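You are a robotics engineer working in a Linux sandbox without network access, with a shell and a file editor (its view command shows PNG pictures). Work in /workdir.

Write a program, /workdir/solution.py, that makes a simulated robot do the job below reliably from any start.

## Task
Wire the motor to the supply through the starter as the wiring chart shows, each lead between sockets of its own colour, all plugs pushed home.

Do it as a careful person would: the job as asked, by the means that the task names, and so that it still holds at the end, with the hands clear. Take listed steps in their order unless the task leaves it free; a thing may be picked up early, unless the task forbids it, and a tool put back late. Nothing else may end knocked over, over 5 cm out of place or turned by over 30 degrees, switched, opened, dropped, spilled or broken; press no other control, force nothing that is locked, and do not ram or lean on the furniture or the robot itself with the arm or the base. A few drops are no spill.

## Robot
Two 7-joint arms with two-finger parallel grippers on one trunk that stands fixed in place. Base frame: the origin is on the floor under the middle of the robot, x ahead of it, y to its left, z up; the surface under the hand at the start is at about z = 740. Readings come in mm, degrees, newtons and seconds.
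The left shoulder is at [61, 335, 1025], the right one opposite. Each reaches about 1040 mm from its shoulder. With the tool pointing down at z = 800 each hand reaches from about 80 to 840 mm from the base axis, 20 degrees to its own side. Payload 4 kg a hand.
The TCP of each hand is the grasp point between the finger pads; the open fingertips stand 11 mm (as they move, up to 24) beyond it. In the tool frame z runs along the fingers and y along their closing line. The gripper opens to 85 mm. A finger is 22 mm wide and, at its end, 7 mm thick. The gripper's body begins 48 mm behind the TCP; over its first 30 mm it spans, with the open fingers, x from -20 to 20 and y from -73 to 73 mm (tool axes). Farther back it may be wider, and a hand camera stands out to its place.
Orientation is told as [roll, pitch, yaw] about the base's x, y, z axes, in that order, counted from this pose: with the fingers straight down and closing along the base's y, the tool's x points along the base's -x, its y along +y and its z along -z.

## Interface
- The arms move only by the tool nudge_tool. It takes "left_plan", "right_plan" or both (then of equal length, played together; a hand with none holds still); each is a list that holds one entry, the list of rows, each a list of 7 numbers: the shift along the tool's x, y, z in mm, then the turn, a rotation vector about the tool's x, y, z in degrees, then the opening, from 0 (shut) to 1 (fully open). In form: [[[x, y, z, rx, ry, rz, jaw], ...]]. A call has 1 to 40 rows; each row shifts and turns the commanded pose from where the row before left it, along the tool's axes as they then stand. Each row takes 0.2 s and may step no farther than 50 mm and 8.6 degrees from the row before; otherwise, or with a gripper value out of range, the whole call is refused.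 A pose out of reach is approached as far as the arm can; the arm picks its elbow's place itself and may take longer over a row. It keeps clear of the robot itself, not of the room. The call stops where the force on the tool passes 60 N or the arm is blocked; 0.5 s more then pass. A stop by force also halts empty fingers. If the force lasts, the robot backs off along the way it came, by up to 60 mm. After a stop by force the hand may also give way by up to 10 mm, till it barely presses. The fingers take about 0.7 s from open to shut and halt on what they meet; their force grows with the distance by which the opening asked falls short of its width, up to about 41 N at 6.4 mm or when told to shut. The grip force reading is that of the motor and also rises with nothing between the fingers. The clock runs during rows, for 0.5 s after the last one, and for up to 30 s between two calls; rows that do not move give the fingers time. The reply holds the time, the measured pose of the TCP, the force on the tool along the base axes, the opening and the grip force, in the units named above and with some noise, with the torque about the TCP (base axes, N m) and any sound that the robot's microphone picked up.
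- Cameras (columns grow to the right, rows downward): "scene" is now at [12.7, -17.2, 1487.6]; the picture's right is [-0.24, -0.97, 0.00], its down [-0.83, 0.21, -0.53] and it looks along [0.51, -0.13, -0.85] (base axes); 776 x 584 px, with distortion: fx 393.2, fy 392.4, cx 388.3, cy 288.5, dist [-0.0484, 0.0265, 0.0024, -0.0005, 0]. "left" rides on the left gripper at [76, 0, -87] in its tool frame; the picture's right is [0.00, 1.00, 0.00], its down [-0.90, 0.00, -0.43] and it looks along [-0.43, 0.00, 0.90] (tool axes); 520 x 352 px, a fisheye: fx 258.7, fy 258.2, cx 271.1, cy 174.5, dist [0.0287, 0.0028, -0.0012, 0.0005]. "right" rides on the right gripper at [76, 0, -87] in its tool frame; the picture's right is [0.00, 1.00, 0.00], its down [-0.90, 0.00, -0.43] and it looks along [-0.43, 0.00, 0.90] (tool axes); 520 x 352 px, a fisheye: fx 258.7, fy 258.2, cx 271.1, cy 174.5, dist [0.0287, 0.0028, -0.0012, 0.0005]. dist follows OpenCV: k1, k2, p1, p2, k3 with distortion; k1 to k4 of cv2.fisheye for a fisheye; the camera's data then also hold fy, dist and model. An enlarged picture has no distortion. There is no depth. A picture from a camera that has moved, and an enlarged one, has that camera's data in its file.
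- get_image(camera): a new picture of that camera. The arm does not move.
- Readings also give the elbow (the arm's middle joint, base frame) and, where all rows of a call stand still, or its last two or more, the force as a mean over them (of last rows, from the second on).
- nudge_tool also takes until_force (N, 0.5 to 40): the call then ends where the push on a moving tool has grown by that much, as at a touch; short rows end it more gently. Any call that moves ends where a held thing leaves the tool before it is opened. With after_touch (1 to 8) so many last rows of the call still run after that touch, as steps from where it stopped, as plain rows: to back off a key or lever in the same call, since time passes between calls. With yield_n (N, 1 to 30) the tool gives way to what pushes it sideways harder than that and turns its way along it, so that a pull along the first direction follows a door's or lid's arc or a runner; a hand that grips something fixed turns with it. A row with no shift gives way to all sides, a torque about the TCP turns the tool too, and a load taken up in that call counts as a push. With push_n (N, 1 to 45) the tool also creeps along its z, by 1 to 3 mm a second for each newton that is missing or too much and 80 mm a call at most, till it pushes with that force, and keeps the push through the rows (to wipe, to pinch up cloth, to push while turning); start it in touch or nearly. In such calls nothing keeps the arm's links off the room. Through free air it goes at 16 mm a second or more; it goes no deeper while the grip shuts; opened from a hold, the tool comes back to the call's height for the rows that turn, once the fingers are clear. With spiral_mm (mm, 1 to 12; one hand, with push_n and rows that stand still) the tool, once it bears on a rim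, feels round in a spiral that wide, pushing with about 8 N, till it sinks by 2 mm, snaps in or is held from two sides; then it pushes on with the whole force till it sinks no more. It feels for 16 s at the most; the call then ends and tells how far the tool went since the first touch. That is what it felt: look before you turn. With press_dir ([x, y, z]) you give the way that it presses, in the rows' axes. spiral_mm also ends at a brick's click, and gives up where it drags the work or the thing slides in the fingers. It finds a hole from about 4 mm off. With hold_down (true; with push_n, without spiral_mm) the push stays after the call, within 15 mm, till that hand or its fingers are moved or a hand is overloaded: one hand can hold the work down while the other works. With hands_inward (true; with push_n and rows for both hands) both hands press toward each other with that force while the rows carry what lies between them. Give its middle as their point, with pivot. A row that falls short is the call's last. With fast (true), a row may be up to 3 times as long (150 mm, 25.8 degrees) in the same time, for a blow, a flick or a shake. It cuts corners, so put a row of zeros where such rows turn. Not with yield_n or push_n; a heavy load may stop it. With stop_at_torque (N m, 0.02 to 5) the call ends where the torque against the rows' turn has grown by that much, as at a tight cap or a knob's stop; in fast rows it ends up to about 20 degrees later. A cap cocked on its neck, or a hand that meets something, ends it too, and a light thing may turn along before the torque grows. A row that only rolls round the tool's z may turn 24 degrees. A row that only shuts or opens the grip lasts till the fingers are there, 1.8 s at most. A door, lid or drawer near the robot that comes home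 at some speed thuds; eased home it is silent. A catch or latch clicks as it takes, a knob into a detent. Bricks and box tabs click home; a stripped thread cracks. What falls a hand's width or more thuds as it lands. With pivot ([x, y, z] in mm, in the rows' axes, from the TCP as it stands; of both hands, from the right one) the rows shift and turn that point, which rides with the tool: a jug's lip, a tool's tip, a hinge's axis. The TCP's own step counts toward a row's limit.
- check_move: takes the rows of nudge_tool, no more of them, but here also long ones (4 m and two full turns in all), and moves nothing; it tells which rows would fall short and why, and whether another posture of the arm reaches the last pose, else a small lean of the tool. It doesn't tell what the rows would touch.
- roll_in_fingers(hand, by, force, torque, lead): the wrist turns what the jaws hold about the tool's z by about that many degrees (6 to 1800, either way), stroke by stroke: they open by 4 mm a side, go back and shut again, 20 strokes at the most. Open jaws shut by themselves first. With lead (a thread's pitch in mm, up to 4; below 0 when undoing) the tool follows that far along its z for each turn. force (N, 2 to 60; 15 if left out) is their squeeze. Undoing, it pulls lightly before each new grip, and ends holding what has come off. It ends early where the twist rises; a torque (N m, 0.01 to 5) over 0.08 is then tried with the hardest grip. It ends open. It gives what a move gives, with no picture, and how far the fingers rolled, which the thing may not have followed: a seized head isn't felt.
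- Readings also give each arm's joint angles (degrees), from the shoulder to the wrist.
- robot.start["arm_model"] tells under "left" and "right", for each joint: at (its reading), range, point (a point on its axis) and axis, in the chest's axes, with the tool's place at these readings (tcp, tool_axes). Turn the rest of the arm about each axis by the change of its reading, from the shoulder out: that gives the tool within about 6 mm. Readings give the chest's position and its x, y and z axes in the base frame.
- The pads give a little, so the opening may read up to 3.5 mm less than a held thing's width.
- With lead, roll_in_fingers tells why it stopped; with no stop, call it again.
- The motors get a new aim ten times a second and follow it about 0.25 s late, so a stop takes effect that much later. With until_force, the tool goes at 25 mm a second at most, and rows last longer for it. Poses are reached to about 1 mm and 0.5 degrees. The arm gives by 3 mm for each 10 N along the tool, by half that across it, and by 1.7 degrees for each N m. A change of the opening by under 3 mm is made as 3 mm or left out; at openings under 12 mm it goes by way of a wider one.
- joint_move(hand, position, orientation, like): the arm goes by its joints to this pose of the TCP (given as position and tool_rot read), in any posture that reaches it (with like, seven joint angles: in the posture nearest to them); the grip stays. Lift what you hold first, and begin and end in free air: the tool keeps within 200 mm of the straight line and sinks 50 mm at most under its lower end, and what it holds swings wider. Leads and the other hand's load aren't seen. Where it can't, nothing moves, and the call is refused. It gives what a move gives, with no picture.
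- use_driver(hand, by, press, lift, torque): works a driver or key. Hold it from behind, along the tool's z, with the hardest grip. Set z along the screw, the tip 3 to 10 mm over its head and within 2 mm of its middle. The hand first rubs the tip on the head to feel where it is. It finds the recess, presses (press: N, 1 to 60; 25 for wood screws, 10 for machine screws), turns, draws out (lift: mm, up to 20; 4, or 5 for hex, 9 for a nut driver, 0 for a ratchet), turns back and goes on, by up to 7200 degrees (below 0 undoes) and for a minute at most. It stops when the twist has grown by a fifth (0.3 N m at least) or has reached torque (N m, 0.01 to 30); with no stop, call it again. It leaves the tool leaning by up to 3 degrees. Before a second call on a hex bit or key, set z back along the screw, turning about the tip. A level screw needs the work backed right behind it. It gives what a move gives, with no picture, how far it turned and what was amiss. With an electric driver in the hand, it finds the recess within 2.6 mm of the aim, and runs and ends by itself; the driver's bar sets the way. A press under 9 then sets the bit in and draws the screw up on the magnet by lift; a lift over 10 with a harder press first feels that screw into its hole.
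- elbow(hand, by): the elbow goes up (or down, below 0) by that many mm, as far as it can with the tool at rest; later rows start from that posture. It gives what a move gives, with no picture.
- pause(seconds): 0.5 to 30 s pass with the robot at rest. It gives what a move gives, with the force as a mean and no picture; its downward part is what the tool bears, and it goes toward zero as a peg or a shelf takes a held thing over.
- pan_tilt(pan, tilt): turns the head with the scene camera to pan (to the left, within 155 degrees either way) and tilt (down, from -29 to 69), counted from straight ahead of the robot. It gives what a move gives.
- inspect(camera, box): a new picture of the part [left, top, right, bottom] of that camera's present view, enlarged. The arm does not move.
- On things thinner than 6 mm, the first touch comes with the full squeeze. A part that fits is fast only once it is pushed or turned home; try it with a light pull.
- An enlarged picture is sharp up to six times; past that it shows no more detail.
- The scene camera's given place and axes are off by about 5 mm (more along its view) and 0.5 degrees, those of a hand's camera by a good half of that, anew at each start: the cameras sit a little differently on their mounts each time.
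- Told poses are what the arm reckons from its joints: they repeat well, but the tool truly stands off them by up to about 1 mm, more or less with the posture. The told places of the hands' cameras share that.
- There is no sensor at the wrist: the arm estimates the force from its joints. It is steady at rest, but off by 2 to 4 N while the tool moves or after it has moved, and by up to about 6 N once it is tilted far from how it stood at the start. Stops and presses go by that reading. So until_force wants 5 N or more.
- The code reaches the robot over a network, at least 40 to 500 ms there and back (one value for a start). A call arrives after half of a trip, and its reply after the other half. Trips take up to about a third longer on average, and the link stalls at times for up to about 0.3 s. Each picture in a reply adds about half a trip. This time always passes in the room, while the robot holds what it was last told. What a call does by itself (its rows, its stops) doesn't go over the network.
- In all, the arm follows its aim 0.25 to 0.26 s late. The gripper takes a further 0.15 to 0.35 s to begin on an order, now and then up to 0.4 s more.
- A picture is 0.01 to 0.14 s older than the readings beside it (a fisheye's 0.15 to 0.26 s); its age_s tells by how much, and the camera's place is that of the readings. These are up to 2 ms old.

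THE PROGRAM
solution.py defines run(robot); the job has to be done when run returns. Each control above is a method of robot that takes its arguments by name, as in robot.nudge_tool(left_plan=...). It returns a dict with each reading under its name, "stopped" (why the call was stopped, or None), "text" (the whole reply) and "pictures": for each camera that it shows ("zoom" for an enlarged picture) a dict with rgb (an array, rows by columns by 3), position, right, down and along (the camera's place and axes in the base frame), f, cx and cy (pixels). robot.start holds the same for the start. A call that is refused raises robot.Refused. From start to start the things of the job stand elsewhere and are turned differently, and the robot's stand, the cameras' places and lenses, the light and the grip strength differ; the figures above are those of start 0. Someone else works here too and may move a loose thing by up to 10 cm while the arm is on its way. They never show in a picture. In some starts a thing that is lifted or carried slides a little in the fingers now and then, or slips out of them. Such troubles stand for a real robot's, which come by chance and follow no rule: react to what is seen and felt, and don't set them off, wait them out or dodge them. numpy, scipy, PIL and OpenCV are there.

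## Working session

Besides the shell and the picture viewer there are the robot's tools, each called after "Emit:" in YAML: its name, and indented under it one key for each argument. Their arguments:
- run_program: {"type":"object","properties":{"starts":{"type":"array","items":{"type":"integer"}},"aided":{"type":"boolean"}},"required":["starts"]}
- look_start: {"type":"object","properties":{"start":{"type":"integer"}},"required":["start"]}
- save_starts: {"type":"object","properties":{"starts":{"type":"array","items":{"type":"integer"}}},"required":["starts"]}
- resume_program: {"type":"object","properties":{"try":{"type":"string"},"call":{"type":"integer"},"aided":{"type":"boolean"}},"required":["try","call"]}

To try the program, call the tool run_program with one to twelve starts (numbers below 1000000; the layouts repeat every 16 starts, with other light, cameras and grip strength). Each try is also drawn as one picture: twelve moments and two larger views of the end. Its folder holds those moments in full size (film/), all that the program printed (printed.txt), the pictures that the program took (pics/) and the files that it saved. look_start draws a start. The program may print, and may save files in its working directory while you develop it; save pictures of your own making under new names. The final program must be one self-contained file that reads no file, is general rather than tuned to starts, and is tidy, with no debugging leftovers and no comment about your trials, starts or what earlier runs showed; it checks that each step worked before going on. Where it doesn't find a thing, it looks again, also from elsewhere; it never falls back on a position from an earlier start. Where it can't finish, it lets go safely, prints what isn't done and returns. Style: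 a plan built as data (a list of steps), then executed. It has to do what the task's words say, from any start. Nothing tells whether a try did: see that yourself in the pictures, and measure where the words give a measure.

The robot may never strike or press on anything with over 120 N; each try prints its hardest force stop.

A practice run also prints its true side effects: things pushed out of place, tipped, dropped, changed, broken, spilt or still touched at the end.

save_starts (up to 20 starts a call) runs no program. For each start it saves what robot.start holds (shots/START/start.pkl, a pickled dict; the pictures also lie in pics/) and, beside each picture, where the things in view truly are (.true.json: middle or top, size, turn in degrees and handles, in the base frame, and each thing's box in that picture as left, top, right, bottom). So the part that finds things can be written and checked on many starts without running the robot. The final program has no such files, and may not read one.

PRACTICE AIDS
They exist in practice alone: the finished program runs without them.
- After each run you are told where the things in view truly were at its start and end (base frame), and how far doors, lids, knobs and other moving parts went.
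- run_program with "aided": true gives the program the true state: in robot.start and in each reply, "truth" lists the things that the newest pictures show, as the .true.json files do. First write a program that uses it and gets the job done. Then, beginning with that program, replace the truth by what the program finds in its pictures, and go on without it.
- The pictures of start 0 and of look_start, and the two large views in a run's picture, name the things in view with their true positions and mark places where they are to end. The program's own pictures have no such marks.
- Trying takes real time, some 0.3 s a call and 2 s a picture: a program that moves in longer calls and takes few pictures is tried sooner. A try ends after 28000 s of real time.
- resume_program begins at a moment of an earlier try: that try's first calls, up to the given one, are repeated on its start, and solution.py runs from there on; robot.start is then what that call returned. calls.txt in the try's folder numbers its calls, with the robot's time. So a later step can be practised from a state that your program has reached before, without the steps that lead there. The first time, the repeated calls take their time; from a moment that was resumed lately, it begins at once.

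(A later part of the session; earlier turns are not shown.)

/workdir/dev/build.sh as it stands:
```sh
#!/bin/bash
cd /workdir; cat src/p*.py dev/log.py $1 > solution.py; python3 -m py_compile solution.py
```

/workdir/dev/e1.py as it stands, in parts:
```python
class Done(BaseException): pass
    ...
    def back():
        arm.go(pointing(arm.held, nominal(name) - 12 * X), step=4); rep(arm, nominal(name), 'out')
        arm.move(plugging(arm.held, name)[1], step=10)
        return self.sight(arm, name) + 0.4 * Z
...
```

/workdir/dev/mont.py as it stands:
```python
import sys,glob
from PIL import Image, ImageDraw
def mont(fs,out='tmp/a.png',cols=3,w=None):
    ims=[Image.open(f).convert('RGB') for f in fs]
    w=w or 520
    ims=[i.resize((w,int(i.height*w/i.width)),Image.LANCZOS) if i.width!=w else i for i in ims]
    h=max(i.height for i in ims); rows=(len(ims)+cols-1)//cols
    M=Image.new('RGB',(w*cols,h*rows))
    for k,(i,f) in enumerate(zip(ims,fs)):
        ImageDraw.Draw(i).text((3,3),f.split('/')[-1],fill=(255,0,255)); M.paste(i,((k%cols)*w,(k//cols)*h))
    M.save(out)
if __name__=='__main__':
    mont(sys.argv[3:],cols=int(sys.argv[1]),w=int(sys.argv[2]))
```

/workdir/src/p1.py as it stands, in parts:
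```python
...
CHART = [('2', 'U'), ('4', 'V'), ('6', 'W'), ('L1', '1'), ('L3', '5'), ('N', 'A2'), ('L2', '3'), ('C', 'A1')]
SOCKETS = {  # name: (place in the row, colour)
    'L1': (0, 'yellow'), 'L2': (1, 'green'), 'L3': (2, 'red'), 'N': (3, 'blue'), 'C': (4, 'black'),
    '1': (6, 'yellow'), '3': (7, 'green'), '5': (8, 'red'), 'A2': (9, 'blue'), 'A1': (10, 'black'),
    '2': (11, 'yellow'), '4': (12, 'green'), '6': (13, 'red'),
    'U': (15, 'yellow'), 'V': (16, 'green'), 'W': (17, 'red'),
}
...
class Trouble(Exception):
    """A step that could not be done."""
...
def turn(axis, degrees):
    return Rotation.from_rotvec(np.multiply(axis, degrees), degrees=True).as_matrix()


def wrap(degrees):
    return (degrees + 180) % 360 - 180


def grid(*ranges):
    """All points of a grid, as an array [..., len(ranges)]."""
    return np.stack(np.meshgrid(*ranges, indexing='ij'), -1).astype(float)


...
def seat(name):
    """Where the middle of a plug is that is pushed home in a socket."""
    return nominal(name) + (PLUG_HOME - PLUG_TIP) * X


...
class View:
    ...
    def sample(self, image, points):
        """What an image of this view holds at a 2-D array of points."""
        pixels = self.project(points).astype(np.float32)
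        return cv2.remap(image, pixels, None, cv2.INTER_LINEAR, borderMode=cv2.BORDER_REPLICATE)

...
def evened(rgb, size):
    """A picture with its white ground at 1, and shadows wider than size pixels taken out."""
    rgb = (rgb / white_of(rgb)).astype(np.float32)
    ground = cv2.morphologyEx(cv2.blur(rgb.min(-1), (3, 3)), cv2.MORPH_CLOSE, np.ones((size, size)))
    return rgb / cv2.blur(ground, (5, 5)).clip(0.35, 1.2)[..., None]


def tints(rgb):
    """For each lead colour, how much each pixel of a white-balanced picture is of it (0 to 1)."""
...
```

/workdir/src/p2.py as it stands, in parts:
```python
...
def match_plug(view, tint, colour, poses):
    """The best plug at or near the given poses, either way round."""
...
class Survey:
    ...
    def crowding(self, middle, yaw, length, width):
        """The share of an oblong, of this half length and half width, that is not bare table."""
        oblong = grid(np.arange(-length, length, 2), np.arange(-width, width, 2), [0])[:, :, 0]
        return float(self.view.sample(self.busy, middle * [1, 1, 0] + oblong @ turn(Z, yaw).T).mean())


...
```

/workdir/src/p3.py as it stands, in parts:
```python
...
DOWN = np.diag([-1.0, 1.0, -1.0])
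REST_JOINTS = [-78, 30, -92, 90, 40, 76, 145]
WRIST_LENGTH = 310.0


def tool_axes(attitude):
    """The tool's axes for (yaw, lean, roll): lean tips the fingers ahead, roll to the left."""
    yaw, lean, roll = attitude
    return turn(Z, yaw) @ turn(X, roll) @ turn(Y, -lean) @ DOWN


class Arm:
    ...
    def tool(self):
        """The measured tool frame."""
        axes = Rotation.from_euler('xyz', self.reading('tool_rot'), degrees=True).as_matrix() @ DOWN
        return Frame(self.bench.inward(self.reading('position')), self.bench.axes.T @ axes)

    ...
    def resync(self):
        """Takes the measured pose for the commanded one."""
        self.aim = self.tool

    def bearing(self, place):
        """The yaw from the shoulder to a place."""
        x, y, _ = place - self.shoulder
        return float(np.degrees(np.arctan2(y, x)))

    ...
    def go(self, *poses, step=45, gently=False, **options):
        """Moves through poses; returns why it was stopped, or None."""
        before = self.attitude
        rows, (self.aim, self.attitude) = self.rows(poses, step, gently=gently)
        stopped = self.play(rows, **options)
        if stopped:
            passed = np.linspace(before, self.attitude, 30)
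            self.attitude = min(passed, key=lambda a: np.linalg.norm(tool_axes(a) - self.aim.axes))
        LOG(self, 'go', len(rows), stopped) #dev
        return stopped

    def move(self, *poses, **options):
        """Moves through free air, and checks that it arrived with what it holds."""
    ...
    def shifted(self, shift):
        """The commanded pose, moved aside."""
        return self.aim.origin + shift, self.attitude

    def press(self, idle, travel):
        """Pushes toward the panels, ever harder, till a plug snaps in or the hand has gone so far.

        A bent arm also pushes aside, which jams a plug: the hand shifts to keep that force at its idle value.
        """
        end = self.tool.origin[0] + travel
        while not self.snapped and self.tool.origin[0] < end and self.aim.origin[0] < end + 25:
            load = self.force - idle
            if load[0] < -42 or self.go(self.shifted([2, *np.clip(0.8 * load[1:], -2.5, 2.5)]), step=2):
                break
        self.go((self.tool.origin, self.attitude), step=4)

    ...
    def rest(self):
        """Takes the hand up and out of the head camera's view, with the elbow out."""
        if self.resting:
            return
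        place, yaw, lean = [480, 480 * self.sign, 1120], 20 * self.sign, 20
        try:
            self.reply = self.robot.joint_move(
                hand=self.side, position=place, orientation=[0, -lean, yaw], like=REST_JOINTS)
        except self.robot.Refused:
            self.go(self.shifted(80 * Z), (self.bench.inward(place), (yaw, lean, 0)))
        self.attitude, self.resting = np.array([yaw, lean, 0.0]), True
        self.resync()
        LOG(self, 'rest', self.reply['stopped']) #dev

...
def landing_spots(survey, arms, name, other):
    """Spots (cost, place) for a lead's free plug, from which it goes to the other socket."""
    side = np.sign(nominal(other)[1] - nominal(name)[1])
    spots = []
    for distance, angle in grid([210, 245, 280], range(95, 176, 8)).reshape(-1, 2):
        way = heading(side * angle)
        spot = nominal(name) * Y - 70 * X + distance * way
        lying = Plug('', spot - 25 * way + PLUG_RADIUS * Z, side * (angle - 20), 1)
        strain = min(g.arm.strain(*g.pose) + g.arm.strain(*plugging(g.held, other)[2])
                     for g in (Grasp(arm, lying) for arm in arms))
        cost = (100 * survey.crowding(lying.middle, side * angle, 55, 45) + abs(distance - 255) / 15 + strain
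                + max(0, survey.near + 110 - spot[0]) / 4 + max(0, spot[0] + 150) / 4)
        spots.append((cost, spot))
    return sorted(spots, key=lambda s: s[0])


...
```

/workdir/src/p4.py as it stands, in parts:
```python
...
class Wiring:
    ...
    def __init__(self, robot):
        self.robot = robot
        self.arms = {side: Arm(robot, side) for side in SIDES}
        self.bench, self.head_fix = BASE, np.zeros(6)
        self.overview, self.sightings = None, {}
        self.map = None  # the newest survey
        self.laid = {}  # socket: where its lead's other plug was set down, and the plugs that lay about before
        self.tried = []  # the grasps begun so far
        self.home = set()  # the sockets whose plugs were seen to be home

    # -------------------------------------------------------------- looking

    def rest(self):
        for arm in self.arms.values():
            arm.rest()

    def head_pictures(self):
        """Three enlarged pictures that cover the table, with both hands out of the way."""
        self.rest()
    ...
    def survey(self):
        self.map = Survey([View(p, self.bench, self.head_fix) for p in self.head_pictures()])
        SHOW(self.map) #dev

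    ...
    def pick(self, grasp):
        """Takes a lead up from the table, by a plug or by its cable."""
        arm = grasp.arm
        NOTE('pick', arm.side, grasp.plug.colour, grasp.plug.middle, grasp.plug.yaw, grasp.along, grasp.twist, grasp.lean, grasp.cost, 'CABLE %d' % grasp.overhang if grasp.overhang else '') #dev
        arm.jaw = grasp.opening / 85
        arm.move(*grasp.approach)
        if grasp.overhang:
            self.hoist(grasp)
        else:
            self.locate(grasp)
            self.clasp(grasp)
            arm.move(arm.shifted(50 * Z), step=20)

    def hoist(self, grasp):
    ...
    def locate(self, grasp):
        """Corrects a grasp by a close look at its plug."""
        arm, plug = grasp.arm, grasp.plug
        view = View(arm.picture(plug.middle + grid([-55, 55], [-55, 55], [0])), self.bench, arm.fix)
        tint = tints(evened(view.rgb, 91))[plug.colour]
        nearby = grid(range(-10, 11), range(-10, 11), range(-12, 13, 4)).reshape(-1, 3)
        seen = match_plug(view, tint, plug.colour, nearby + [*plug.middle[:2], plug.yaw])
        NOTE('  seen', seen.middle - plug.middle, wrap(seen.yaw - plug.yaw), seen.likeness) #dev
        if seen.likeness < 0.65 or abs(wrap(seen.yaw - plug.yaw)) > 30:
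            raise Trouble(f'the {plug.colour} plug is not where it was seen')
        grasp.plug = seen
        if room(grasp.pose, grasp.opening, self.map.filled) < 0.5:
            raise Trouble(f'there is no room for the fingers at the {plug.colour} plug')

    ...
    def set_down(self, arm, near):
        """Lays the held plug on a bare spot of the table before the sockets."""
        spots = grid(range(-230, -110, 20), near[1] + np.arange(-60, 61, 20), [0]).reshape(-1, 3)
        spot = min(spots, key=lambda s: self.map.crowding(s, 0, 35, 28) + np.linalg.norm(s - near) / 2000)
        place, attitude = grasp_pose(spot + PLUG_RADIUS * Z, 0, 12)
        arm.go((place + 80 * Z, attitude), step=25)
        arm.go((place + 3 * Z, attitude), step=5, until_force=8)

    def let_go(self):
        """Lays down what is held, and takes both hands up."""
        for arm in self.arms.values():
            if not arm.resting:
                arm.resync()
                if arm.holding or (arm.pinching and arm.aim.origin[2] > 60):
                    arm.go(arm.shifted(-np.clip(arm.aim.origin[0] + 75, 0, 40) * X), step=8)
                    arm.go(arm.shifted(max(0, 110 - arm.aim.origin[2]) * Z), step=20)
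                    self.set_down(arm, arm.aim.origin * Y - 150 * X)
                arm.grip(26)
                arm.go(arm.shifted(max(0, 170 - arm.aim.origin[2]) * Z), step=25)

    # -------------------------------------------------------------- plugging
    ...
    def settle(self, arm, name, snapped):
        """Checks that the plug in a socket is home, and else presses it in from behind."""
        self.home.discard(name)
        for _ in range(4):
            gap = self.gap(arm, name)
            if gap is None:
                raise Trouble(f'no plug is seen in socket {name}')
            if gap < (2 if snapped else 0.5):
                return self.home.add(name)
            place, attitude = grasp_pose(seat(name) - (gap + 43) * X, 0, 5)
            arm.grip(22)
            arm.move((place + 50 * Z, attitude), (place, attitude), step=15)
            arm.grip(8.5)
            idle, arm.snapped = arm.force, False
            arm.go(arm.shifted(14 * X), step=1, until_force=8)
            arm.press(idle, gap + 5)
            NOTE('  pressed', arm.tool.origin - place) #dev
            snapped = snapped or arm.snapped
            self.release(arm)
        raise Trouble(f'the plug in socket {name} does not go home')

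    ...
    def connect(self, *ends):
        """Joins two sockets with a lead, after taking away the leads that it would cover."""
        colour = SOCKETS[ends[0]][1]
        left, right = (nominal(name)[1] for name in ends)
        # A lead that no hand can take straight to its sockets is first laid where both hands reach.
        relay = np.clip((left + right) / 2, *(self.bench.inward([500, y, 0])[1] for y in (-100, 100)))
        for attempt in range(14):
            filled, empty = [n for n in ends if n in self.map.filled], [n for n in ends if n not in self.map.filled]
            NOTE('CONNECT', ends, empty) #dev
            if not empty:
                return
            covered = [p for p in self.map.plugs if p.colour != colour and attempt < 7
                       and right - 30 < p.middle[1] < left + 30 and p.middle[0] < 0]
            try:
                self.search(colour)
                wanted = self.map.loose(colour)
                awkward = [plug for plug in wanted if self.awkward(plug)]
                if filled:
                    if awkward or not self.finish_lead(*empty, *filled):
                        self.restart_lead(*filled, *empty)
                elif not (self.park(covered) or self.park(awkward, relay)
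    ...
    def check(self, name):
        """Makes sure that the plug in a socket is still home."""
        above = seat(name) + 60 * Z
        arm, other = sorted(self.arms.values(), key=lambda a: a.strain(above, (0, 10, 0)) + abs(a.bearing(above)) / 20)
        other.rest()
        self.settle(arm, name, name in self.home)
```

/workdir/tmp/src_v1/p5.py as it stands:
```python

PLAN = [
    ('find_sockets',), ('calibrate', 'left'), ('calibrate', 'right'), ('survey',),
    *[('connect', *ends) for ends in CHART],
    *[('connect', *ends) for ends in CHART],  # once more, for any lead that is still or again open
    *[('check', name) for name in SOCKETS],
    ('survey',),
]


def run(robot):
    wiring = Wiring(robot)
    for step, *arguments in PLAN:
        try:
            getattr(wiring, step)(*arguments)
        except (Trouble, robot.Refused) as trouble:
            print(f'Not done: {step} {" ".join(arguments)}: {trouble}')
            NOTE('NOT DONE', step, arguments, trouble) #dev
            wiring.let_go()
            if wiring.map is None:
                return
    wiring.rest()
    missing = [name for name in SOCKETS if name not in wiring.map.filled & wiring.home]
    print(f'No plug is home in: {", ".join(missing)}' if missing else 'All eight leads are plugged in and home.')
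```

```bash
cd /workdir && cp -r src tmp/src_v3 && python3 - <<'EOF'
def sub(f,a,b):
    s=open(f).read(); assert s.count(a)==1,(f,a,s.count(a)); open(f,'w').write(s.replace(a,b))
p3,p4,p5='src/p3.py','src/p4.py','src/p5.py'
sub(p3,"WRIST_LENGTH = 310.0\n","WRIST_LENGTH = 310.0\nCLEAR_Z = 220.0  # above the reach of a lead that is plugged in\n")
sub(p3,'''    def bearing(self, place):
''','''    def reckon(self, before):
        """Takes the attitude from the measured pose, after a stop on the way from an earlier attitude."""
        yaw, roll, lean = Rotation.from_matrix(self.tool.axes @ DOWN).as_euler('ZXY', degrees=True)
        halfway = (before[0] + self.attitude[0]) / 2
        self.attitude = np.array([halfway + wrap(yaw - halfway), -lean, roll])

    def bearing(self, place):
''')
sub(p3,'''            passed = np.linspace(before, self.attitude, 30)
            self.attitude = min(passed, key=lambda a: np.linalg.norm(tool_axes(a) - self.aim.axes))
''','''            self.reckon(before)
''')
sub(p3,'''        """Pushes toward the panels, ever harder, till a plug snaps in or the hand has gone so far.

        A bent arm also pushes aside, which jams a plug: the hand shifts to keep that force at its idle value.
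        """
        end = self.tool.origin[0] + travel
        while not self.snapped and self.tool.origin[0] < end and self.aim.origin[0] < end + 25:
            load = self.force - idle
            if load[0] < -42 or self.go(self.shifted([2, *np.clip(0.8 * load[1:], -2.5, 2.5)]), step=2):
                break
''','''        """Pushes toward the panels, ever harder, till a little past a plug's snap or till the hand has gone so far.

        A bent arm also pushes aside, which jams a plug: the hand shifts to keep that force at its idle value.
        """
        end, enough = self.tool.origin[0] + travel, 16
        while self.tool.origin[0] < end and self.aim.origin[0] < end + 25:
            load = self.force - idle
            enough = enough if self.snapped else np.clip(6 - load[0], enough, 42)
            shift = [3.5 if self.snapped else 2, *np.clip(0.8 * load[1:], -2.5, 2.5)]
            if -load[0] > enough or self.go(self.shifted(shift), step=2):
                break
''')
sub(p3,'''    def rest(self):
        """Takes the hand up and out of the head camera's view, with the elbow out."""
        if self.resting:
            return
        place, yaw, lean = [480, 480 * self.sign, 1120], 20 * self.sign, 20
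''','''    def rise(self):
        """Takes the open hand up out of the leads, and turns it to and fro if a cable holds it back."""
        for yaw in (60, -120, 60):
            if not self.go(self.shifted(max(0, CLEAR_Z - self.aim.origin[2]) * Z), step=10, until_force=12):
                return
            self.go((self.aim.origin - 10 * Z, self.attitude + [yaw, 0, 0]), until_force=12)

    def rest(self):
        """Takes the hand up and out of the head camera's view, with the elbow out."""
        if self.resting:
            return
        self.rise()
        before, place, yaw, lean = self.attitude, [480, 480 * self.sign, 1120], 20 * self.sign, 20
''')
sub(p3,'''        self.attitude, self.resting = np.array([yaw, lean, 0.0]), True
        self.resync()
''','''        self.attitude, self.resting = np.array([yaw, lean, 0.0]), not self.reply['stopped']
        self.resync()
        self.reckon(before)
''')
sub(p3,'''        cost = (100 * survey.crowding(lying.middle, side * angle, 55, 45) + abs(distance - 255) / 15 + strain
                + max(0, survey.near + 110 - spot[0]) / 4 + max(0, spot[0] + 150) / 4)
''','''        # Plugged leads hang in the air, farther out than they look on the map.
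        cost = (100 * survey.crowding(lying.middle + 15 * X, side * angle, 55, 55) + abs(distance - 255) / 15 + strain
                + max(0, survey.near + 105 - spot[0]) / 4 + max(0, spot[0] + 185) / 4)
''')
sub(p4,'''        self.home = set()  # the sockets whose plugs were seen to be home
''','''        self.home = set()  # the sockets whose plugs were seen to be home
        self.checked = set()  # those that were seen so again, with no lead handled since
''')
sub(p4,'''            arm.move(arm.shifted(50 * Z), step=20)
''','''            arm.move(arm.shifted(70 * Z), step=20)
''')
sub(p4,'''        """Corrects a grasp by a close look at its plug."""''','''        """Corrects a grasp by a close look at its plug, and makes sure that the plug is free to take."""''')
sub(p4,'''        tint = tints(evened(view.rgb, 91))[plug.colour]
        nearby = grid(range(-10, 11), range(-10, 11), range(-12, 13, 4)).reshape(-1, 3)
        seen = match_plug(view, tint, plug.colour, nearby + [*plug.middle[:2], plug.yaw])
''','''        maps = tints(evened(view.rgb, 91))
        nearby = grid(range(-10, 11), range(-10, 11), range(-12, 13, 4)).reshape(-1, 3)
        seen = match_plug(view, maps.pop(plug.colour), plug.colour, nearby + [*plug.middle[:2], plug.yaw])
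''')
sub(p4,'''        grasp.plug = seen
''','''        body = seen.middle + grid(range(-36, 16), [-2.5, 0, 2.5], [0])[:, :, 0] @ turn(Z, seen.yaw).T
        if view.sample(sum(maps.values()), body).mean() > 0.07:
            raise Trouble(f'a cable runs over the {plug.colour} plug')
        grasp.plug = seen
''')
sub(p4,'''        arm.go((place + 80 * Z, attitude), step=25)
''','''        arm.go((place + 80 * Z, attitude), step=25, until_force=12)
''')
sub(p4,'''        for arm in self.arms.values():
            if not arm.resting:
''','''        self.checked.clear()
        for arm in self.arms.values():
            if not arm.resting:
''')
sub(p4,'''                arm.go(arm.shifted(max(0, 170 - arm.aim.origin[2]) * Z), step=25)
''','''                arm.rest()
''')
sub(p4,'''        self.home.discard(name)
        for _ in range(4):
''','''        self.home.discard(name)
        for allowed in (1.2, 2, 2, 2):
''')
sub(p4,"if gap < (2 if snapped else 0.5):","if gap < (allowed if snapped else 0.5):")
sub(p4,'''            if not empty:
                return
''','''            if not empty:
                return
            self.checked.clear()
''')
sub(p4,'''        above = seat(name) + 60 * Z
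''','''        if name in self.checked:
            return
        above = seat(name) + 60 * Z
''')
sub(p4,'''        self.settle(arm, name, name in self.home)
''','''        self.settle(arm, name, name in self.home)
        self.checked.add(name)
''')
sub(p5,'''PLAN = [
    ('find_sockets',), ('calibrate', 'left'), ('calibrate', 'right'), ('survey',),
    *[('connect', *ends) for ends in CHART],
    *[('connect', *ends) for ends in CHART],  # once more, for any lead that is still or again open
    *[('check', name) for name in SOCKETS],
    ('survey',),
]
''','''ROUND = [*[('connect', *ends) for ends in CHART], *[('check', name) for name in SOCKETS], ('survey',)]
PLAN = [
    ('find_sockets',), ('calibrate', 'left'), ('calibrate', 'right'), ('survey',),
    *ROUND,
    *ROUND,  # does only what is still or again open
]
''')
EOF
cat dev/e0.py; dev/build.sh dev/e0.py; cat src/p*.py | grep -v '#dev' | awk 'length>120' ; python3 - <<'EOF'
import os; os.chdir('/workdir')
exec(open('dev/off.py').read())
for a in ([30,15,0],[-200,35,-20],[100,-5,30]):
    print(Rotation.from_matrix(tool_axes(a) @ DOWN).as_euler('ZXY', degrees=True))
EOF
```

```text
[ 30.   0. -15.]
[160. -20. -35.]
[100.  30.   5.]
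```

```bash
cd /workdir && python3 - <<'EOF'
def sub(f,a,b):
    s=open(f).read(); assert s.count(a)==1,(f,a,s.count(a)); open(f,'w').write(s.replace(a,b))
p3,p4,p5='src/p3.py','src/p4.py','src/p5.py'
sub(p3,'''            if not self.go(self.shifted(max(0, CLEAR_Z - self.aim.origin[2]) * Z), step=10, until_force=12):
''','''            height = CLEAR_Z - self.aim.origin[2]
            if height < 5 or not self.go(self.shifted(height * Z), step=10, until_force=12):
''')
sub(p3,'''        self.resync()
        self.reckon(before)
''','''        self.resync()
        if not self.resting:
            self.reckon(before)
''')
sub(p5,"    wiring.rest()\n","")
EOF
dev/build.sh dev/e0.py
```

```text
(no output)
```

Emit:
run_program:
  starts: [208,204,220,295,72,94]

```text
start 208: the program ran to its end; ended at 1400 s after 828 calls; force stops 0; side effects: none; picture: runs/045_start208/film.png
truly, at the start (base frame, mm): yellow lead middle [395.0, -134.0, 743.0]; yellow plug middle [502.0, -87.0, 747.0], turned -77.0 degrees; yellow plug middle [512.0, -132.0, 747.0], turned -77.0 degrees; green lead middle [513.0, 175.0, 743.0]; green plug middle [596.0, 255.0, 747.0], turned -54.0 degrees; green plug middle [623.0, 218.0, 747.0], turned -54.0 degrees; red lead middle [352.0, -344.0, 743.0]; red plug middle [459.0, -297.0, 747.0], turned -77.0 degrees; red plug middle [469.0, -342.0, 747.0], turned -77.0 degrees; blue lead middle [371.0, 44.0, 743.0]; blue plug middle [477.0, 94.0, 747.0], turned -76.0 degrees; blue plug middle [487.0, 50.0, 747.0], turned -76.0 degrees; black lead middle [280.0, -471.0, 743.0]; black plug middle [397.0, -470.0, 747.0], turned -100.0 degrees; black plug middle [388.0, -515.0, 747.0], turned -100.0 degrees; yellow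 lead middle [411.0, -430.0, 743.0]
truly, at the end (base frame, mm): yellow lead middle [461.0, 44.0, 764.0]; yellow plug middle [557.0, 152.0, 785.0], turned -90.0 degrees; yellow plug middle [556.0, -64.0, 785.0], turned -90.0 degrees; green lead middle [475.0, 14.0, 776.0]; green plug middle [556.0, -100.0, 785.0], turned -90.0 degrees; green plug middle [556.0, 116.0, 785.0], turned -90.0 degrees; red lead middle [449.0, -388.0, 765.0]; red plug middle [556.0, -316.0, 785.0], turned -90.0 degrees; red plug middle [556.0, -460.0, 785.0], turned -90.0 degrees; blue lead middle [463.0, -70.0, 776.0]; blue plug middle [556.0, -172.0, 785.0], turned 90.0 degrees; blue plug middle [556.0, 44.0, 785.0], turned -90.0 degrees; black lead middle [459.0, -98.0, 770.0]; black plug middle [556.0, 8.0, 785.0], turned -90.0 degrees; black plug middle [556.0, -208.0, 785.0], turned -90.0 degrees; yellow lead middle [455.0, -310.0, 759.0]
L3 to 5: the red plug was missed; looking again
L3 to 5: something is in the way of the fingers; looking again
L3 to 5: something is in the way of the fingers; looking again
L3 to 5: something is in the way of the fingers; looking again
All eight leads are plugged in and home.

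start 204: the program ran to its end; ended at 1371 s after 772 calls; force stops 0; side effects: none; picture: runs/045_start204/film.png
truly, at the start (base frame, mm): yellow lead middle [466.0, 119.0, 745.0]; yellow plug middle [581.0, 108.0, 747.0], turned -105.0 degrees; yellow plug middle [569.0, 64.0, 747.0], turned -108.0 degrees; green lead middle [426.0, 382.0, 743.0]; green plug middle [542.0, 393.0, 747.0], turned -95.0 degrees; green plug middle [538.0, 348.0, 747.0], turned -95.0 degrees; red lead middle [428.0, -124.0, 743.0]; red plug middle [541.0, -96.0, 747.0], turned -87.0 degrees; red plug middle [544.0, -141.0, 747.0], turned -87.0 degrees; blue lead middle [411.0, 279.0, 743.0]; blue plug middle [527.0, 296.0, 747.0], turned -93.0 degrees; blue plug middle [525.0, 250.0, 747.0], turned -93.0 degrees; black lead middle [441.0, -354.0, 743.0]; black plug middle [528.0, -276.0, 747.0], turned -59.0 degrees; black plug middle [551.0, -316.0, 747.0], turned -59.0 degrees; yellow lead middle [421.0, -201.0, 743.0]
truly, at the end (base frame, mm): yellow lead middle [512.0, 242.0, 764.0]; yellow plug middle [607.0, 352.0, 785.0], turned -90.0 degrees; yellow plug middle [607.0, 136.0, 785.0], turned -90.0 degrees; green lead middle [508.0, 206.0, 774.0]; green plug middle [607.0, 316.0, 785.0], turned -90.0 degrees; green plug middle [606.0, 100.0, 785.0], turned -90.0 degrees; red lead middle [498.0, -188.0, 772.0]; red plug middle [606.0, -116.0, 785.0], turned -90.0 degrees; red plug middle [606.0, -260.0, 785.0], turned -90.0 degrees; blue lead middle [514.0, 134.0, 768.0]; blue plug middle [606.0, 28.0, 785.0], turned -92.0 degrees; blue plug middle [606.0, 244.0, 785.0], turned -90.0 degrees; black lead middle [512.0, 104.0, 783.0]; black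 plug middle [606.0, -8.0, 785.0], turned -90.0 degrees; black plug middle [607.0, 208.0, 785.0], turned 91.0 degrees; yellow lead middle [501.0, -111.0, 767.0]
All eight leads are plugged in and home.

start 220: the program ran to its end; ended at 1782 s after 963 calls; force stops 0; side effects: none; picture: runs/045_start220/film.png
truly, at the start (base frame, mm): yellow lead middle [466.0, 119.0, 745.0]; yellow plug middle [581.0, 108.0, 747.0], turned -105.0 degrees; yellow plug middle [569.0, 64.0, 747.0], turned -108.0 degrees; green lead middle [426.0, 382.0, 743.0]; green plug middle [542.0, 393.0, 747.0], turned -95.0 degrees; green plug middle [538.0, 348.0, 747.0], turned -95.0 degrees; red lead middle [428.0, -124.0, 743.0]; red plug middle [541.0, -96.0, 747.0], turned -87.0 degrees; red plug middle [544.0, -141.0, 747.0], turned -87.0 degrees; blue lead middle [411.0, 279.0, 743.0]; blue plug middle [527.0, 296.0, 747.0], turned -93.0 degrees; blue plug middle [525.0, 250.0, 747.0], turned -93.0 degrees; black lead middle [441.0, -354.0, 743.0]; black plug middle [528.0, -276.0, 747.0], turned -59.0 degrees; black plug middle [551.0, -316.0, 747.0], turned -59.0 degrees; yellow lead middle [421.0, -201.0, 743.0]
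truly, at the end (base frame, mm): yellow lead middle [519.0, 247.0, 767.0]; yellow plug middle [607.0, 136.0, 785.0], turned -90.0 degrees; yellow plug middle [607.0, 352.0, 785.0], turned 90.0 degrees; green lead middle [512.0, 204.0, 781.0]; green plug middle [607.0, 316.0, 785.0], turned -90.0 degrees; green plug middle [607.0, 100.0, 785.0], turned -90.0 degrees; red lead middle [502.0, -182.0, 777.0]; red plug middle [606.0, -260.0, 785.0], turned -90.0 degrees; red plug middle [606.0, -116.0, 785.0], turned 90.0 degrees; blue lead middle [513.0, 133.0, 770.0]; blue plug middle [606.0, 28.0, 785.0], turned 91.0 degrees; blue plug middle [607.0, 244.0, 785.0], turned -90.0 degrees; black lead middle [514.0, 96.0, 774.0]; black plug middle [606.0, -8.0, 785.0], turned 103.0 degrees; black plug middle [607.0, 208.0, 785.0], turned -90.0 degrees; yellow lead middle [509.0, -124.0, 770.0]
2 to U: the plug slipped out of the fingers; looking again
2 to U: the plug slipped out of the fingers; looking again
L2 to 3: no plug is seen in socket L2; looking again
L2 to 3: the green plug has slid in the fingers; looking again
All eight leads are plugged in and home.

start 295: the program ran to its end; ended at 1211 s after 774 calls; force stops 0; side effects: none; picture: runs/045_start295/film.png
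truly, at the start (base frame, mm): yellow lead middle [505.0, -92.0, 743.0]; yellow plug middle [622.0, -86.0, 747.0], turned -98.0 degrees; yellow plug middle [615.0, -131.0, 747.0], turned -98.0 degrees; green lead middle [410.0, 149.0, 743.0]; green plug middle [515.0, 199.0, 747.0], turned -76.0 degrees; green plug middle [527.0, 155.0, 747.0], turned -76.0 degrees; red lead middle [437.0, -270.0, 743.0]; red plug middle [553.0, -277.0, 747.0], turned -104.0 degrees; red plug middle [542.0, -321.0, 747.0], turned -104.0 degrees; blue lead middle [420.0, 62.0, 743.0]; blue plug middle [531.0, 99.0, 747.0], turned -83.0 degrees; blue plug middle [537.0, 53.0, 747.0], turned -83.0 degrees; black lead middle [528.0, -566.0, 743.0]; black plug middle [626.0, -502.0, 747.0], turned -68.0 degrees; black plug middle [643.0, -545.0, 747.0], turned -68.0 degrees; yellow lead middle [517.0, -360.0, 743.0]
truly, at the end (base frame, mm): yellow lead middle [565.0, 47.0, 764.0]; yellow plug middle [656.0, -64.0, 785.0], turned -90.0 degrees; yellow plug middle [656.0, 152.0, 785.0], turned 89.0 degrees; green lead middle [595.0, 5.0, 778.0]; green plug middle [656.0, 116.0, 785.0], turned 92.0 degrees; green plug middle [656.0, -100.0, 785.0], turned -90.0 degrees; red lead middle [559.0, -28.0, 769.0]; red plug middle [656.0, 80.0, 785.0], turned -90.0 degrees; red plug middle [656.0, -136.0, 785.0], turned -90.0 degrees; blue lead middle [564.0, -70.0, 772.0]; blue plug middle [656.0, -172.0, 785.0], turned 90.0 degrees; blue plug middle [656.0, 44.0, 785.0], turned -90.0 degrees; black lead middle [559.0, -98.0, 770.0]; black plug middle [656.0, 8.0, 785.0], turned -90.0 degrees; black plug middle [656.0, -208.0, 785.0], turned -90.0 degrees; yellow lead middle [549.0,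 -317.0, 763.0]
L2 to 3: the green plug has slid in the fingers; looking again
C to A1: the plug slipped out of the fingers; looking again
All eight leads are plugged in and home.

start 72: the program ran to its end; ended at 1322 s after 795 calls; force stops 0; side effects: none; picture: runs/045_start72/film.png
truly, at the start (base frame, mm): yellow lead middle [495.0, -89.0, 743.0]; yellow plug middle [604.0, -46.0, 747.0], turned -79.0 degrees; yellow plug middle [612.0, -91.0, 747.0], turned -79.0 degrees; green lead middle [633.0, 245.0, 743.0]; green plug middle [733.0, 306.0, 747.0], turned -70.0 degrees; green plug middle [749.0, 262.0, 747.0], turned -70.0 degrees; red lead middle [512.0, -285.0, 744.0]; red plug middle [613.0, -229.0, 747.0], turned -70.0 degrees; red plug middle [630.0, -271.0, 747.0], turned -73.0 degrees; blue lead middle [560.0, 143.0, 745.0]; blue plug middle [678.0, 170.0, 747.0], turned -85.0 degrees; blue plug middle [669.0, 131.0, 747.0], turned -81.0 degrees; black lead middle [455.0, -487.0, 743.0]; black plug middle [560.0, -434.0, 747.0], turned -75.0 degrees; black plug middle [572.0, -478.0, 747.0], turned -75.0 degrees; yellow lead middle [473.0, -304.0, 743.0]
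truly, at the end (base frame, mm): yellow lead middle [600.0, -267.0, 764.0]; yellow plug middle [706.0, -194.0, 785.0], turned -90.0 degrees; yellow plug middle [706.0, -338.0, 785.0], turned -90.0 degrees; green lead middle [612.0, 62.0, 774.0]; green plug middle [706.0, -50.0, 785.0], turned -90.0 degrees; green plug middle [706.0, 166.0, 785.0], turned 90.0 degrees; red lead middle [600.0, -335.0, 764.0]; red plug middle [706.0, -266.0, 785.0], turned -90.0 degrees; red plug middle [706.0, -410.0, 785.0], turned -90.0 degrees; blue lead middle [611.0, -15.0, 771.0]; blue plug middle [706.0, 94.0, 785.0], turned 90.0 degrees; blue plug middle [706.0, -122.0, 785.0], turned -90.0 degrees; black lead middle [609.0, -50.0, 773.0]; black plug middle [706.0, 58.0, 785.0], turned -90.0 degrees; black plug middle [706.0, -158.0, 785.0], turned -90.0 degrees; yellow lead middle [629.0, 94.0, 772.0]
4 to V: something is in the way of the fingers; looking again
4 to V: something is in the way of the fingers; looking again
All eight leads are plugged in and home.

start 94: the program ran to its end; ended at 1217 s after 803 calls; force stops 0; side effects: none; picture: runs/045_start94/film.png
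truly, at the start (base frame, mm): yellow lead middle [564.0, -143.0, 744.0]; yellow plug middle [676.0, -104.0, 747.0], turned -80.0 degrees; yellow plug middle [680.0, -149.0, 747.0], turned -80.0 degrees; green lead middle [538.0, 207.0, 743.0]; green plug middle [648.0, 246.0, 747.0], turned -81.0 degrees; green plug middle [655.0, 201.0, 747.0], turned -81.0 degrees; red lead middle [572.0, -296.0, 743.0]; red plug middle [689.0, -273.0, 747.0], turned -88.0 degrees; red plug middle [684.0, -319.0, 747.0], turned -89.0 degrees; blue lead middle [512.0, 74.0, 743.0]; blue plug middle [621.0, 112.0, 747.0], turned -83.0 degrees; blue plug middle [629.0, 67.0, 747.0], turned -82.0 degrees; black lead middle [551.0, -522.0, 743.0]; black plug middle [666.0, -499.0, 747.0], turned -90.0 degrees; black plug middle [666.0, -545.0, 747.0], turned -90.0 degrees; yellow lead middle [497.0, -327.0, 745.0]
truly, at the end (base frame, mm): yellow lead middle [612.0, 44.0, 765.0]; yellow plug middle [706.0, -64.0, 785.0], turned 90.0 degrees; yellow plug middle [706.0, 152.0, 785.0], turned 90.0 degrees; green lead middle [609.0, 6.0, 772.0]; green plug middle [706.0, 116.0, 785.0], turned -90.0 degrees; green plug middle [706.0, -100.0, 785.0], turned -90.0 degrees; red lead middle [611.0, -28.0, 765.0]; red plug middle [706.0, 80.0, 785.0], turned -90.0 degrees; red plug middle [706.0, -136.0, 785.0], turned -91.0 degrees; blue lead middle [614.0, -66.0, 767.0]; blue plug middle [706.0, -172.0, 785.0], turned 93.0 degrees; blue plug middle [706.0, 44.0, 785.0], turned -90.0 degrees; black lead middle [611.0, -104.0, 780.0]; black plug middle [706.0, -208.0, 785.0], turned 91.0 degrees; black plug middle [706.0, 8.0, 785.0], turned -90.0 degrees; yellow lead middle [600.0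, -315.0, 764.0]
L1 to 1: something is in the way of the fingers; looking again
All eight leads are plugged in and home.
```

```bash
cd /workdir; f() { grep -v 'saved.*xx\|  check\|doubt' | sed 's/ rot \[[^]]*\] e \[[^]]*\]//; s/ j \[[^]]*\]//; s/stopped in row [0-9]* ([a-z ]*): the force on the tool changed[^[]*/STOP /g; s/survey {[^}]*}/survey/' | cut -c1-140; }; grep -B26 -A6 'TROUBLE no plug' runs/045_start220/log.txt | f;  grep -B13 -A10 'TROUBLE the green' runs/045_start220/log.txt | f; echo; grep -B14 -A10 'TROUBLE the green' runs/045_start295/log.txt | f
```

```text
  seen [-0.  1.  0.] -0.6 1.0
  t1278.9 l go 1 [-226.9  -76.4   79.9] [97.5 15.   0. ] F [-0.4  0.8 -2. ] w 24.1 0.1
  t1282.2 l go 12 [-226.6  -76.1   26.5] [97.5 15.   0. ] F [0.1 1.7 3.6] w 24.1 0.1
  t1283.6 l grip [-225.9  -76.2   26.7] [97.5 15.   0. ] F [0.1 0.7 3.6] w 13.3 33.1
  t1285.2 l go 4 [-226.9  -75.9   95.2] [97.5 15.   0. ] F [-0.7  1.4 -2.2] w 13.3 32.6
  t1289.2 l go 16 [-80.4 -36.  114.8] [ 0. 15.  0.] F [-0.3 -0.1 -0.2] w 13.7 32.5
  t1291.2 l go 6 [-81.6 -35.9  64.1] [ 0. 15.  0.] F [ 1.1 -0.  -1. ] w 13.7 32.7
  fit [ 1.3 -0.2 -2.1  2.2]
saved 49 held
  sight L2 0.2 [0.  0.6 0.7]
  t1294.5 l go 4 [-45.5 -36.8  66.3] [ 0.  12.9  0. ] F [ 0.   0.2 -0.6] w 13.7 33.0
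  t1299.0 l go 18 [-35.  -36.6  63.2] [ 0.  12.9  0. ] F [-9.7  0.5 -1.9] w 13.7 32.7
  felt [ 6.7 -0.2 -3.2]
  t1312.7 l spiral [-23.5 -38.9  64.9] [ 0.  12.9  0. ] F [-0.3  1.2 -1.4] w 13.3 33.1 the left tool went since the first touch: [11.4, -2.2
  spiralled [18.7 -2.9 -0.5]
  t1314.0 l go 2 [-23.4 -38.8  64.6] [ 0.  12.9  0. ] F [-5.4  0.6  1.2] w 13.3 33.1
  t1315.2 l go 2 [-22.5 -38.5  64.3] [ 0.  12.9  0. ] F [-6.5 -0.1 -0.9] w 13.3 33.2
  t1316.4 l go 2 [-21.2 -38.4  63.8] [ 0.  12.9  0. ] F [-6.7  0.5 -1.8] w 13.3 32.7
  t1317.6 l go 2 [-21.7 -38.5  64.6] [ 0.  12.9  0. ] F [-0.9  0.2  0.2] w 13.3 32.9
  pushed [20.2 -2.3 -1.3]
  t1319.0 l grip [-21.5 -38.2  63.3] [ 0.  12.9  0. ] F [ 0.4 -0.2 -1.1] w 24.1 0.0
  t1320.5 l go 3 [-31.3 -38.  108.2] [ 0.  12.9  0. ] F [ 0.6 -0.6  0.1] w 24.1 0.1
  t1321.5 l go 1 [-28.  -36.2 125.2] [ 0. 10.  0.] F [-0.5 -0.5 -0.7] w 24.1 0.0
  fit [17.1 -4.1  0.1  0.3]
saved 50 held
  gap L2 [-16.    4.1   0. ] 0.87
TROUBLE no plug is seen in socket L2
  t1324.7 l grip [-27.9 -36.  125.2] [ 0. 10.  0.] F [-0.7 -0.6 -0.6] w 27.2 0.1
  t1329.4 l go 10 [-28.6 -35.3 220.4] [ 0. 10.  0.] F [ 0.5 -0.  -1.6] w 27.2 0.0
  t1332.4 l rest [-133.7  128.1  379.8] [20. 20.  0.] F [-0.5 -0.3 -0.8] w 27.2 0.1
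saved 51 map
survey 3 gre -28 -36 -10 0.82; bla -19 -726 -9 1.00; bla -50 -771 -1 1.00
CONNECT ('L2', '3') ['L2']
chosen 5.89 ['L2']
pick left green [-210.8  -36.1    7. ] 112.68 -11.0 0.0 15 5.89 
  t1405.1 l go 18 [-203.9  -50.5  114.7] [112.7  15.    0. ] F [-0.1 -0.3 -0.3] w 24.1 0.1
  seen [-5.6  3.3  0. ] 9.42 1.0
  t1407.9 l go 2 [-209.1  -45.9   79.5] [122.1  15.    0. ] F [ 0.8 -1.  -0.3] w 24.1 0.1
  t1411.2 l go 12 [-208.4  -46.4   26.1] [122.1  15.    0. ] F [-0.3  0.8  2.2] w 24.1 0.8
  t1412.8 l grip [-208.2  -47.1   26.7] [122.1  15.    0. ] F [-0.4  0.   2.8] w 13.7 33.3
  t1414.4 l go 4 [-207.8  -46.5   95.7] [122.1  15.    0. ] F [ 0.6 -0.8 -1.3] w 13.3 32.5
  t1419.3 l go 20 [-81.7 -36.2 114.5] [ 0. 15.  0.] F [-1.3  0.4 -0.9] w 13.7 33.6
  t1421.4 l go 6 [-82.2 -36.2  64.7] [ 0. 15.  0.] F [ 0.5 -0.1 -0.2] w 13.7 32.9
  fit [-0.1 -0.6 20.4 -0.2]
saved 55 held
  sight L2 0.23 [0.  0.5 0.7]
TROUBLE the green plug has slid in the fingers
  t1424.0 l go 1 [-82.2 -36.2  64.6] [ 0. 15.  0.] F [ 0.3 -0.3 -0.1] w 13.3 32.6
  t1425.5 l go 3 [-81.4 -36.1 111. ] [ 0. 15.  0.] F [ 1.2  0.4 -1.1] w 13.3 32.7
  t1429.2 l go 3 [-153.4  -35.7  105.6] [ 0. 12.  0.] F [ 1.  -0.  -0.6] w 13.3 32.8
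  t1433.3 l go 16 [-153.7  -36.5   27.7] [ 0. 12.  0.] F [-0.8  0.3 -0.7] w 13.3 32.7
  t1434.7 l grip [-153.6  -36.5   28.1] [ 0. 12.  0.] F [-0.8  0.5 -0.4] w 26.0 0.1
  t1443.2 l go 20 [-153.2  -36.8  220.7] [ 0. 12.  0.] F [-0.2  0.3 -1.1] w 26.0 0.1
  t1445.5 l rest [-133.7  128.4  380.2] [20. 20.  0.] F [ 0.2 -0.  -0.4] w 26.0 0.1
saved 56 map
survey 3 gre -149 -32 46 0.99; bla -19 -726 -9 1.00; bla -50 -771 -1 1.00
CONNECT ('L2', '3') ['L2']

  t857.6 l go 13 [-42.7 109.4 114.8] [-38.5  15.    0. ] F [ 0.1 -0.9  0.6] w 24.0 0.0
  seen [ 2. -1.  0.] 0.08 1.0
  t859.5 l go 1 [-41.  108.   79.7] [-38.4  15.    0. ] F [ 0.4  1.3 -1.1] w 24.0 0.0
  t862.5 l go 12 [-41.4 107.9  26. ] [-38.4  15.    0. ] F [-0.5  0.9  1.6] w 24.0 0.3
  t863.8 l grip [-41.5 107.6  26.4] [-38.4  15.    0. ] F [ 0.4 -0.5  1.6] w 13.6 29.4
  t865.2 l go 4 [-41.2 108.9  95.7] [-38.4  15.    0. ] F [-1.2 -1.2 -0.1] w 13.6 29.1
  t868.4 l go 13 [-95.5  92.9 450.3] [-10.2  35.    0. ] F [-0.7  1.1  0.6] w 13.6 28.6
  t871.5 l go 12 [-165.4  -27.   450.3] [-25.6  35.    0. ] F [-0.2 -1.  -0.9] w 13.6 28.7
  t874.5 l go 12 [-164.7  -26.7  394.8] [-25.6  35.    0. ] F [-1.2  1.9  0. ] w 13.6 28.7
  t878.5 l go 13 [ -76.6 -251.5  115.4] [ 0. 15.  0.] F [0.4 0.1 1.2] w 13.6 28.8
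  t880.3 l go 6 [ -76.6 -251.2   65.2] [ 0. 15.  0.] F [-1.6  1.3  0.7] w 13.6 29.0
  fit [-3.   1.1  0.4  0.1]
saved 42 held
  sight 3 0.07 [0.  1.2 0.4]
TROUBLE the green plug has slid in the fingers
  t883.0 l go 1 [ -76.6 -251.3   64.4] [ 0. 15.  0.] F [-1.   1.5  0.3] w 13.6 29.0
  t884.4 l go 3 [ -77.2 -252.   110.5] [ 0. 15.  0.] F [-2.  -1.4 -1.3] w 13.6 29.0
  t888.9 l go 4 [-174.1 -251.1  105.1] [ 0. 12.  0.] F [1.  0.1 1.7] w 13.6 29.4
  t892.8 l go 16 [-174.5 -251.    27.8] [ 0. 12.  0.] F [1.4 0.8 0.4] w 13.6 29.0
  t894.0 l grip [-174.5 -251.1   27.7] [ 0. 12.  0.] F [1.4 0.7 0.6] w 26.4 0.1
  t902.2 l go 20 [-174.6 -252.   220. ] [ 0. 12.  0.] F [-1.  -0.7 -1.1] w 26.4 0.0
  t907.7 l rest [-184.   328.7  380. ] [20. 20.  0.] F [-0.7 -0.4 -0.2] w 26.4 0.1
saved 43 map
survey 4 gre -188 -169 51 1.00; gre -166 -250 -4 0.99; bla -23 -695 22 0.99; bla -39 -652 22 0.97
CONNECT ('L2', '3') ['L2', '3']
```

```bash
cd /workdir && python3 dev/mont.py 4 400 runs/045_start220/{049,050,055}_held.jpg runs/045_start295/042_held.jpg && cp tmp/a.png tmp/b.png && python3 dev/mont.py 3 560 runs/045_start220/{048,051}_map.jpg $(ls runs/045_start220/*_map.jpg | tail -1) $(ls runs/045_start295/*_map.jpg | tail -1) $(ls runs/045_start72/*_map.jpg | tail -1) $(ls runs/045_start208/*_map.jpg | tail -1) && python3 -c "
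from PIL import Image
a,b=Image.open('tmp/a.png'),Image.open('tmp/b.png'); m=Image.new('RGB',(a.width,a.height+b.height)); m.paste(b,(0,0)); m.paste(a,(0,b.height)); m.save('tmp/a.png')"
```

```text
(no output)
```

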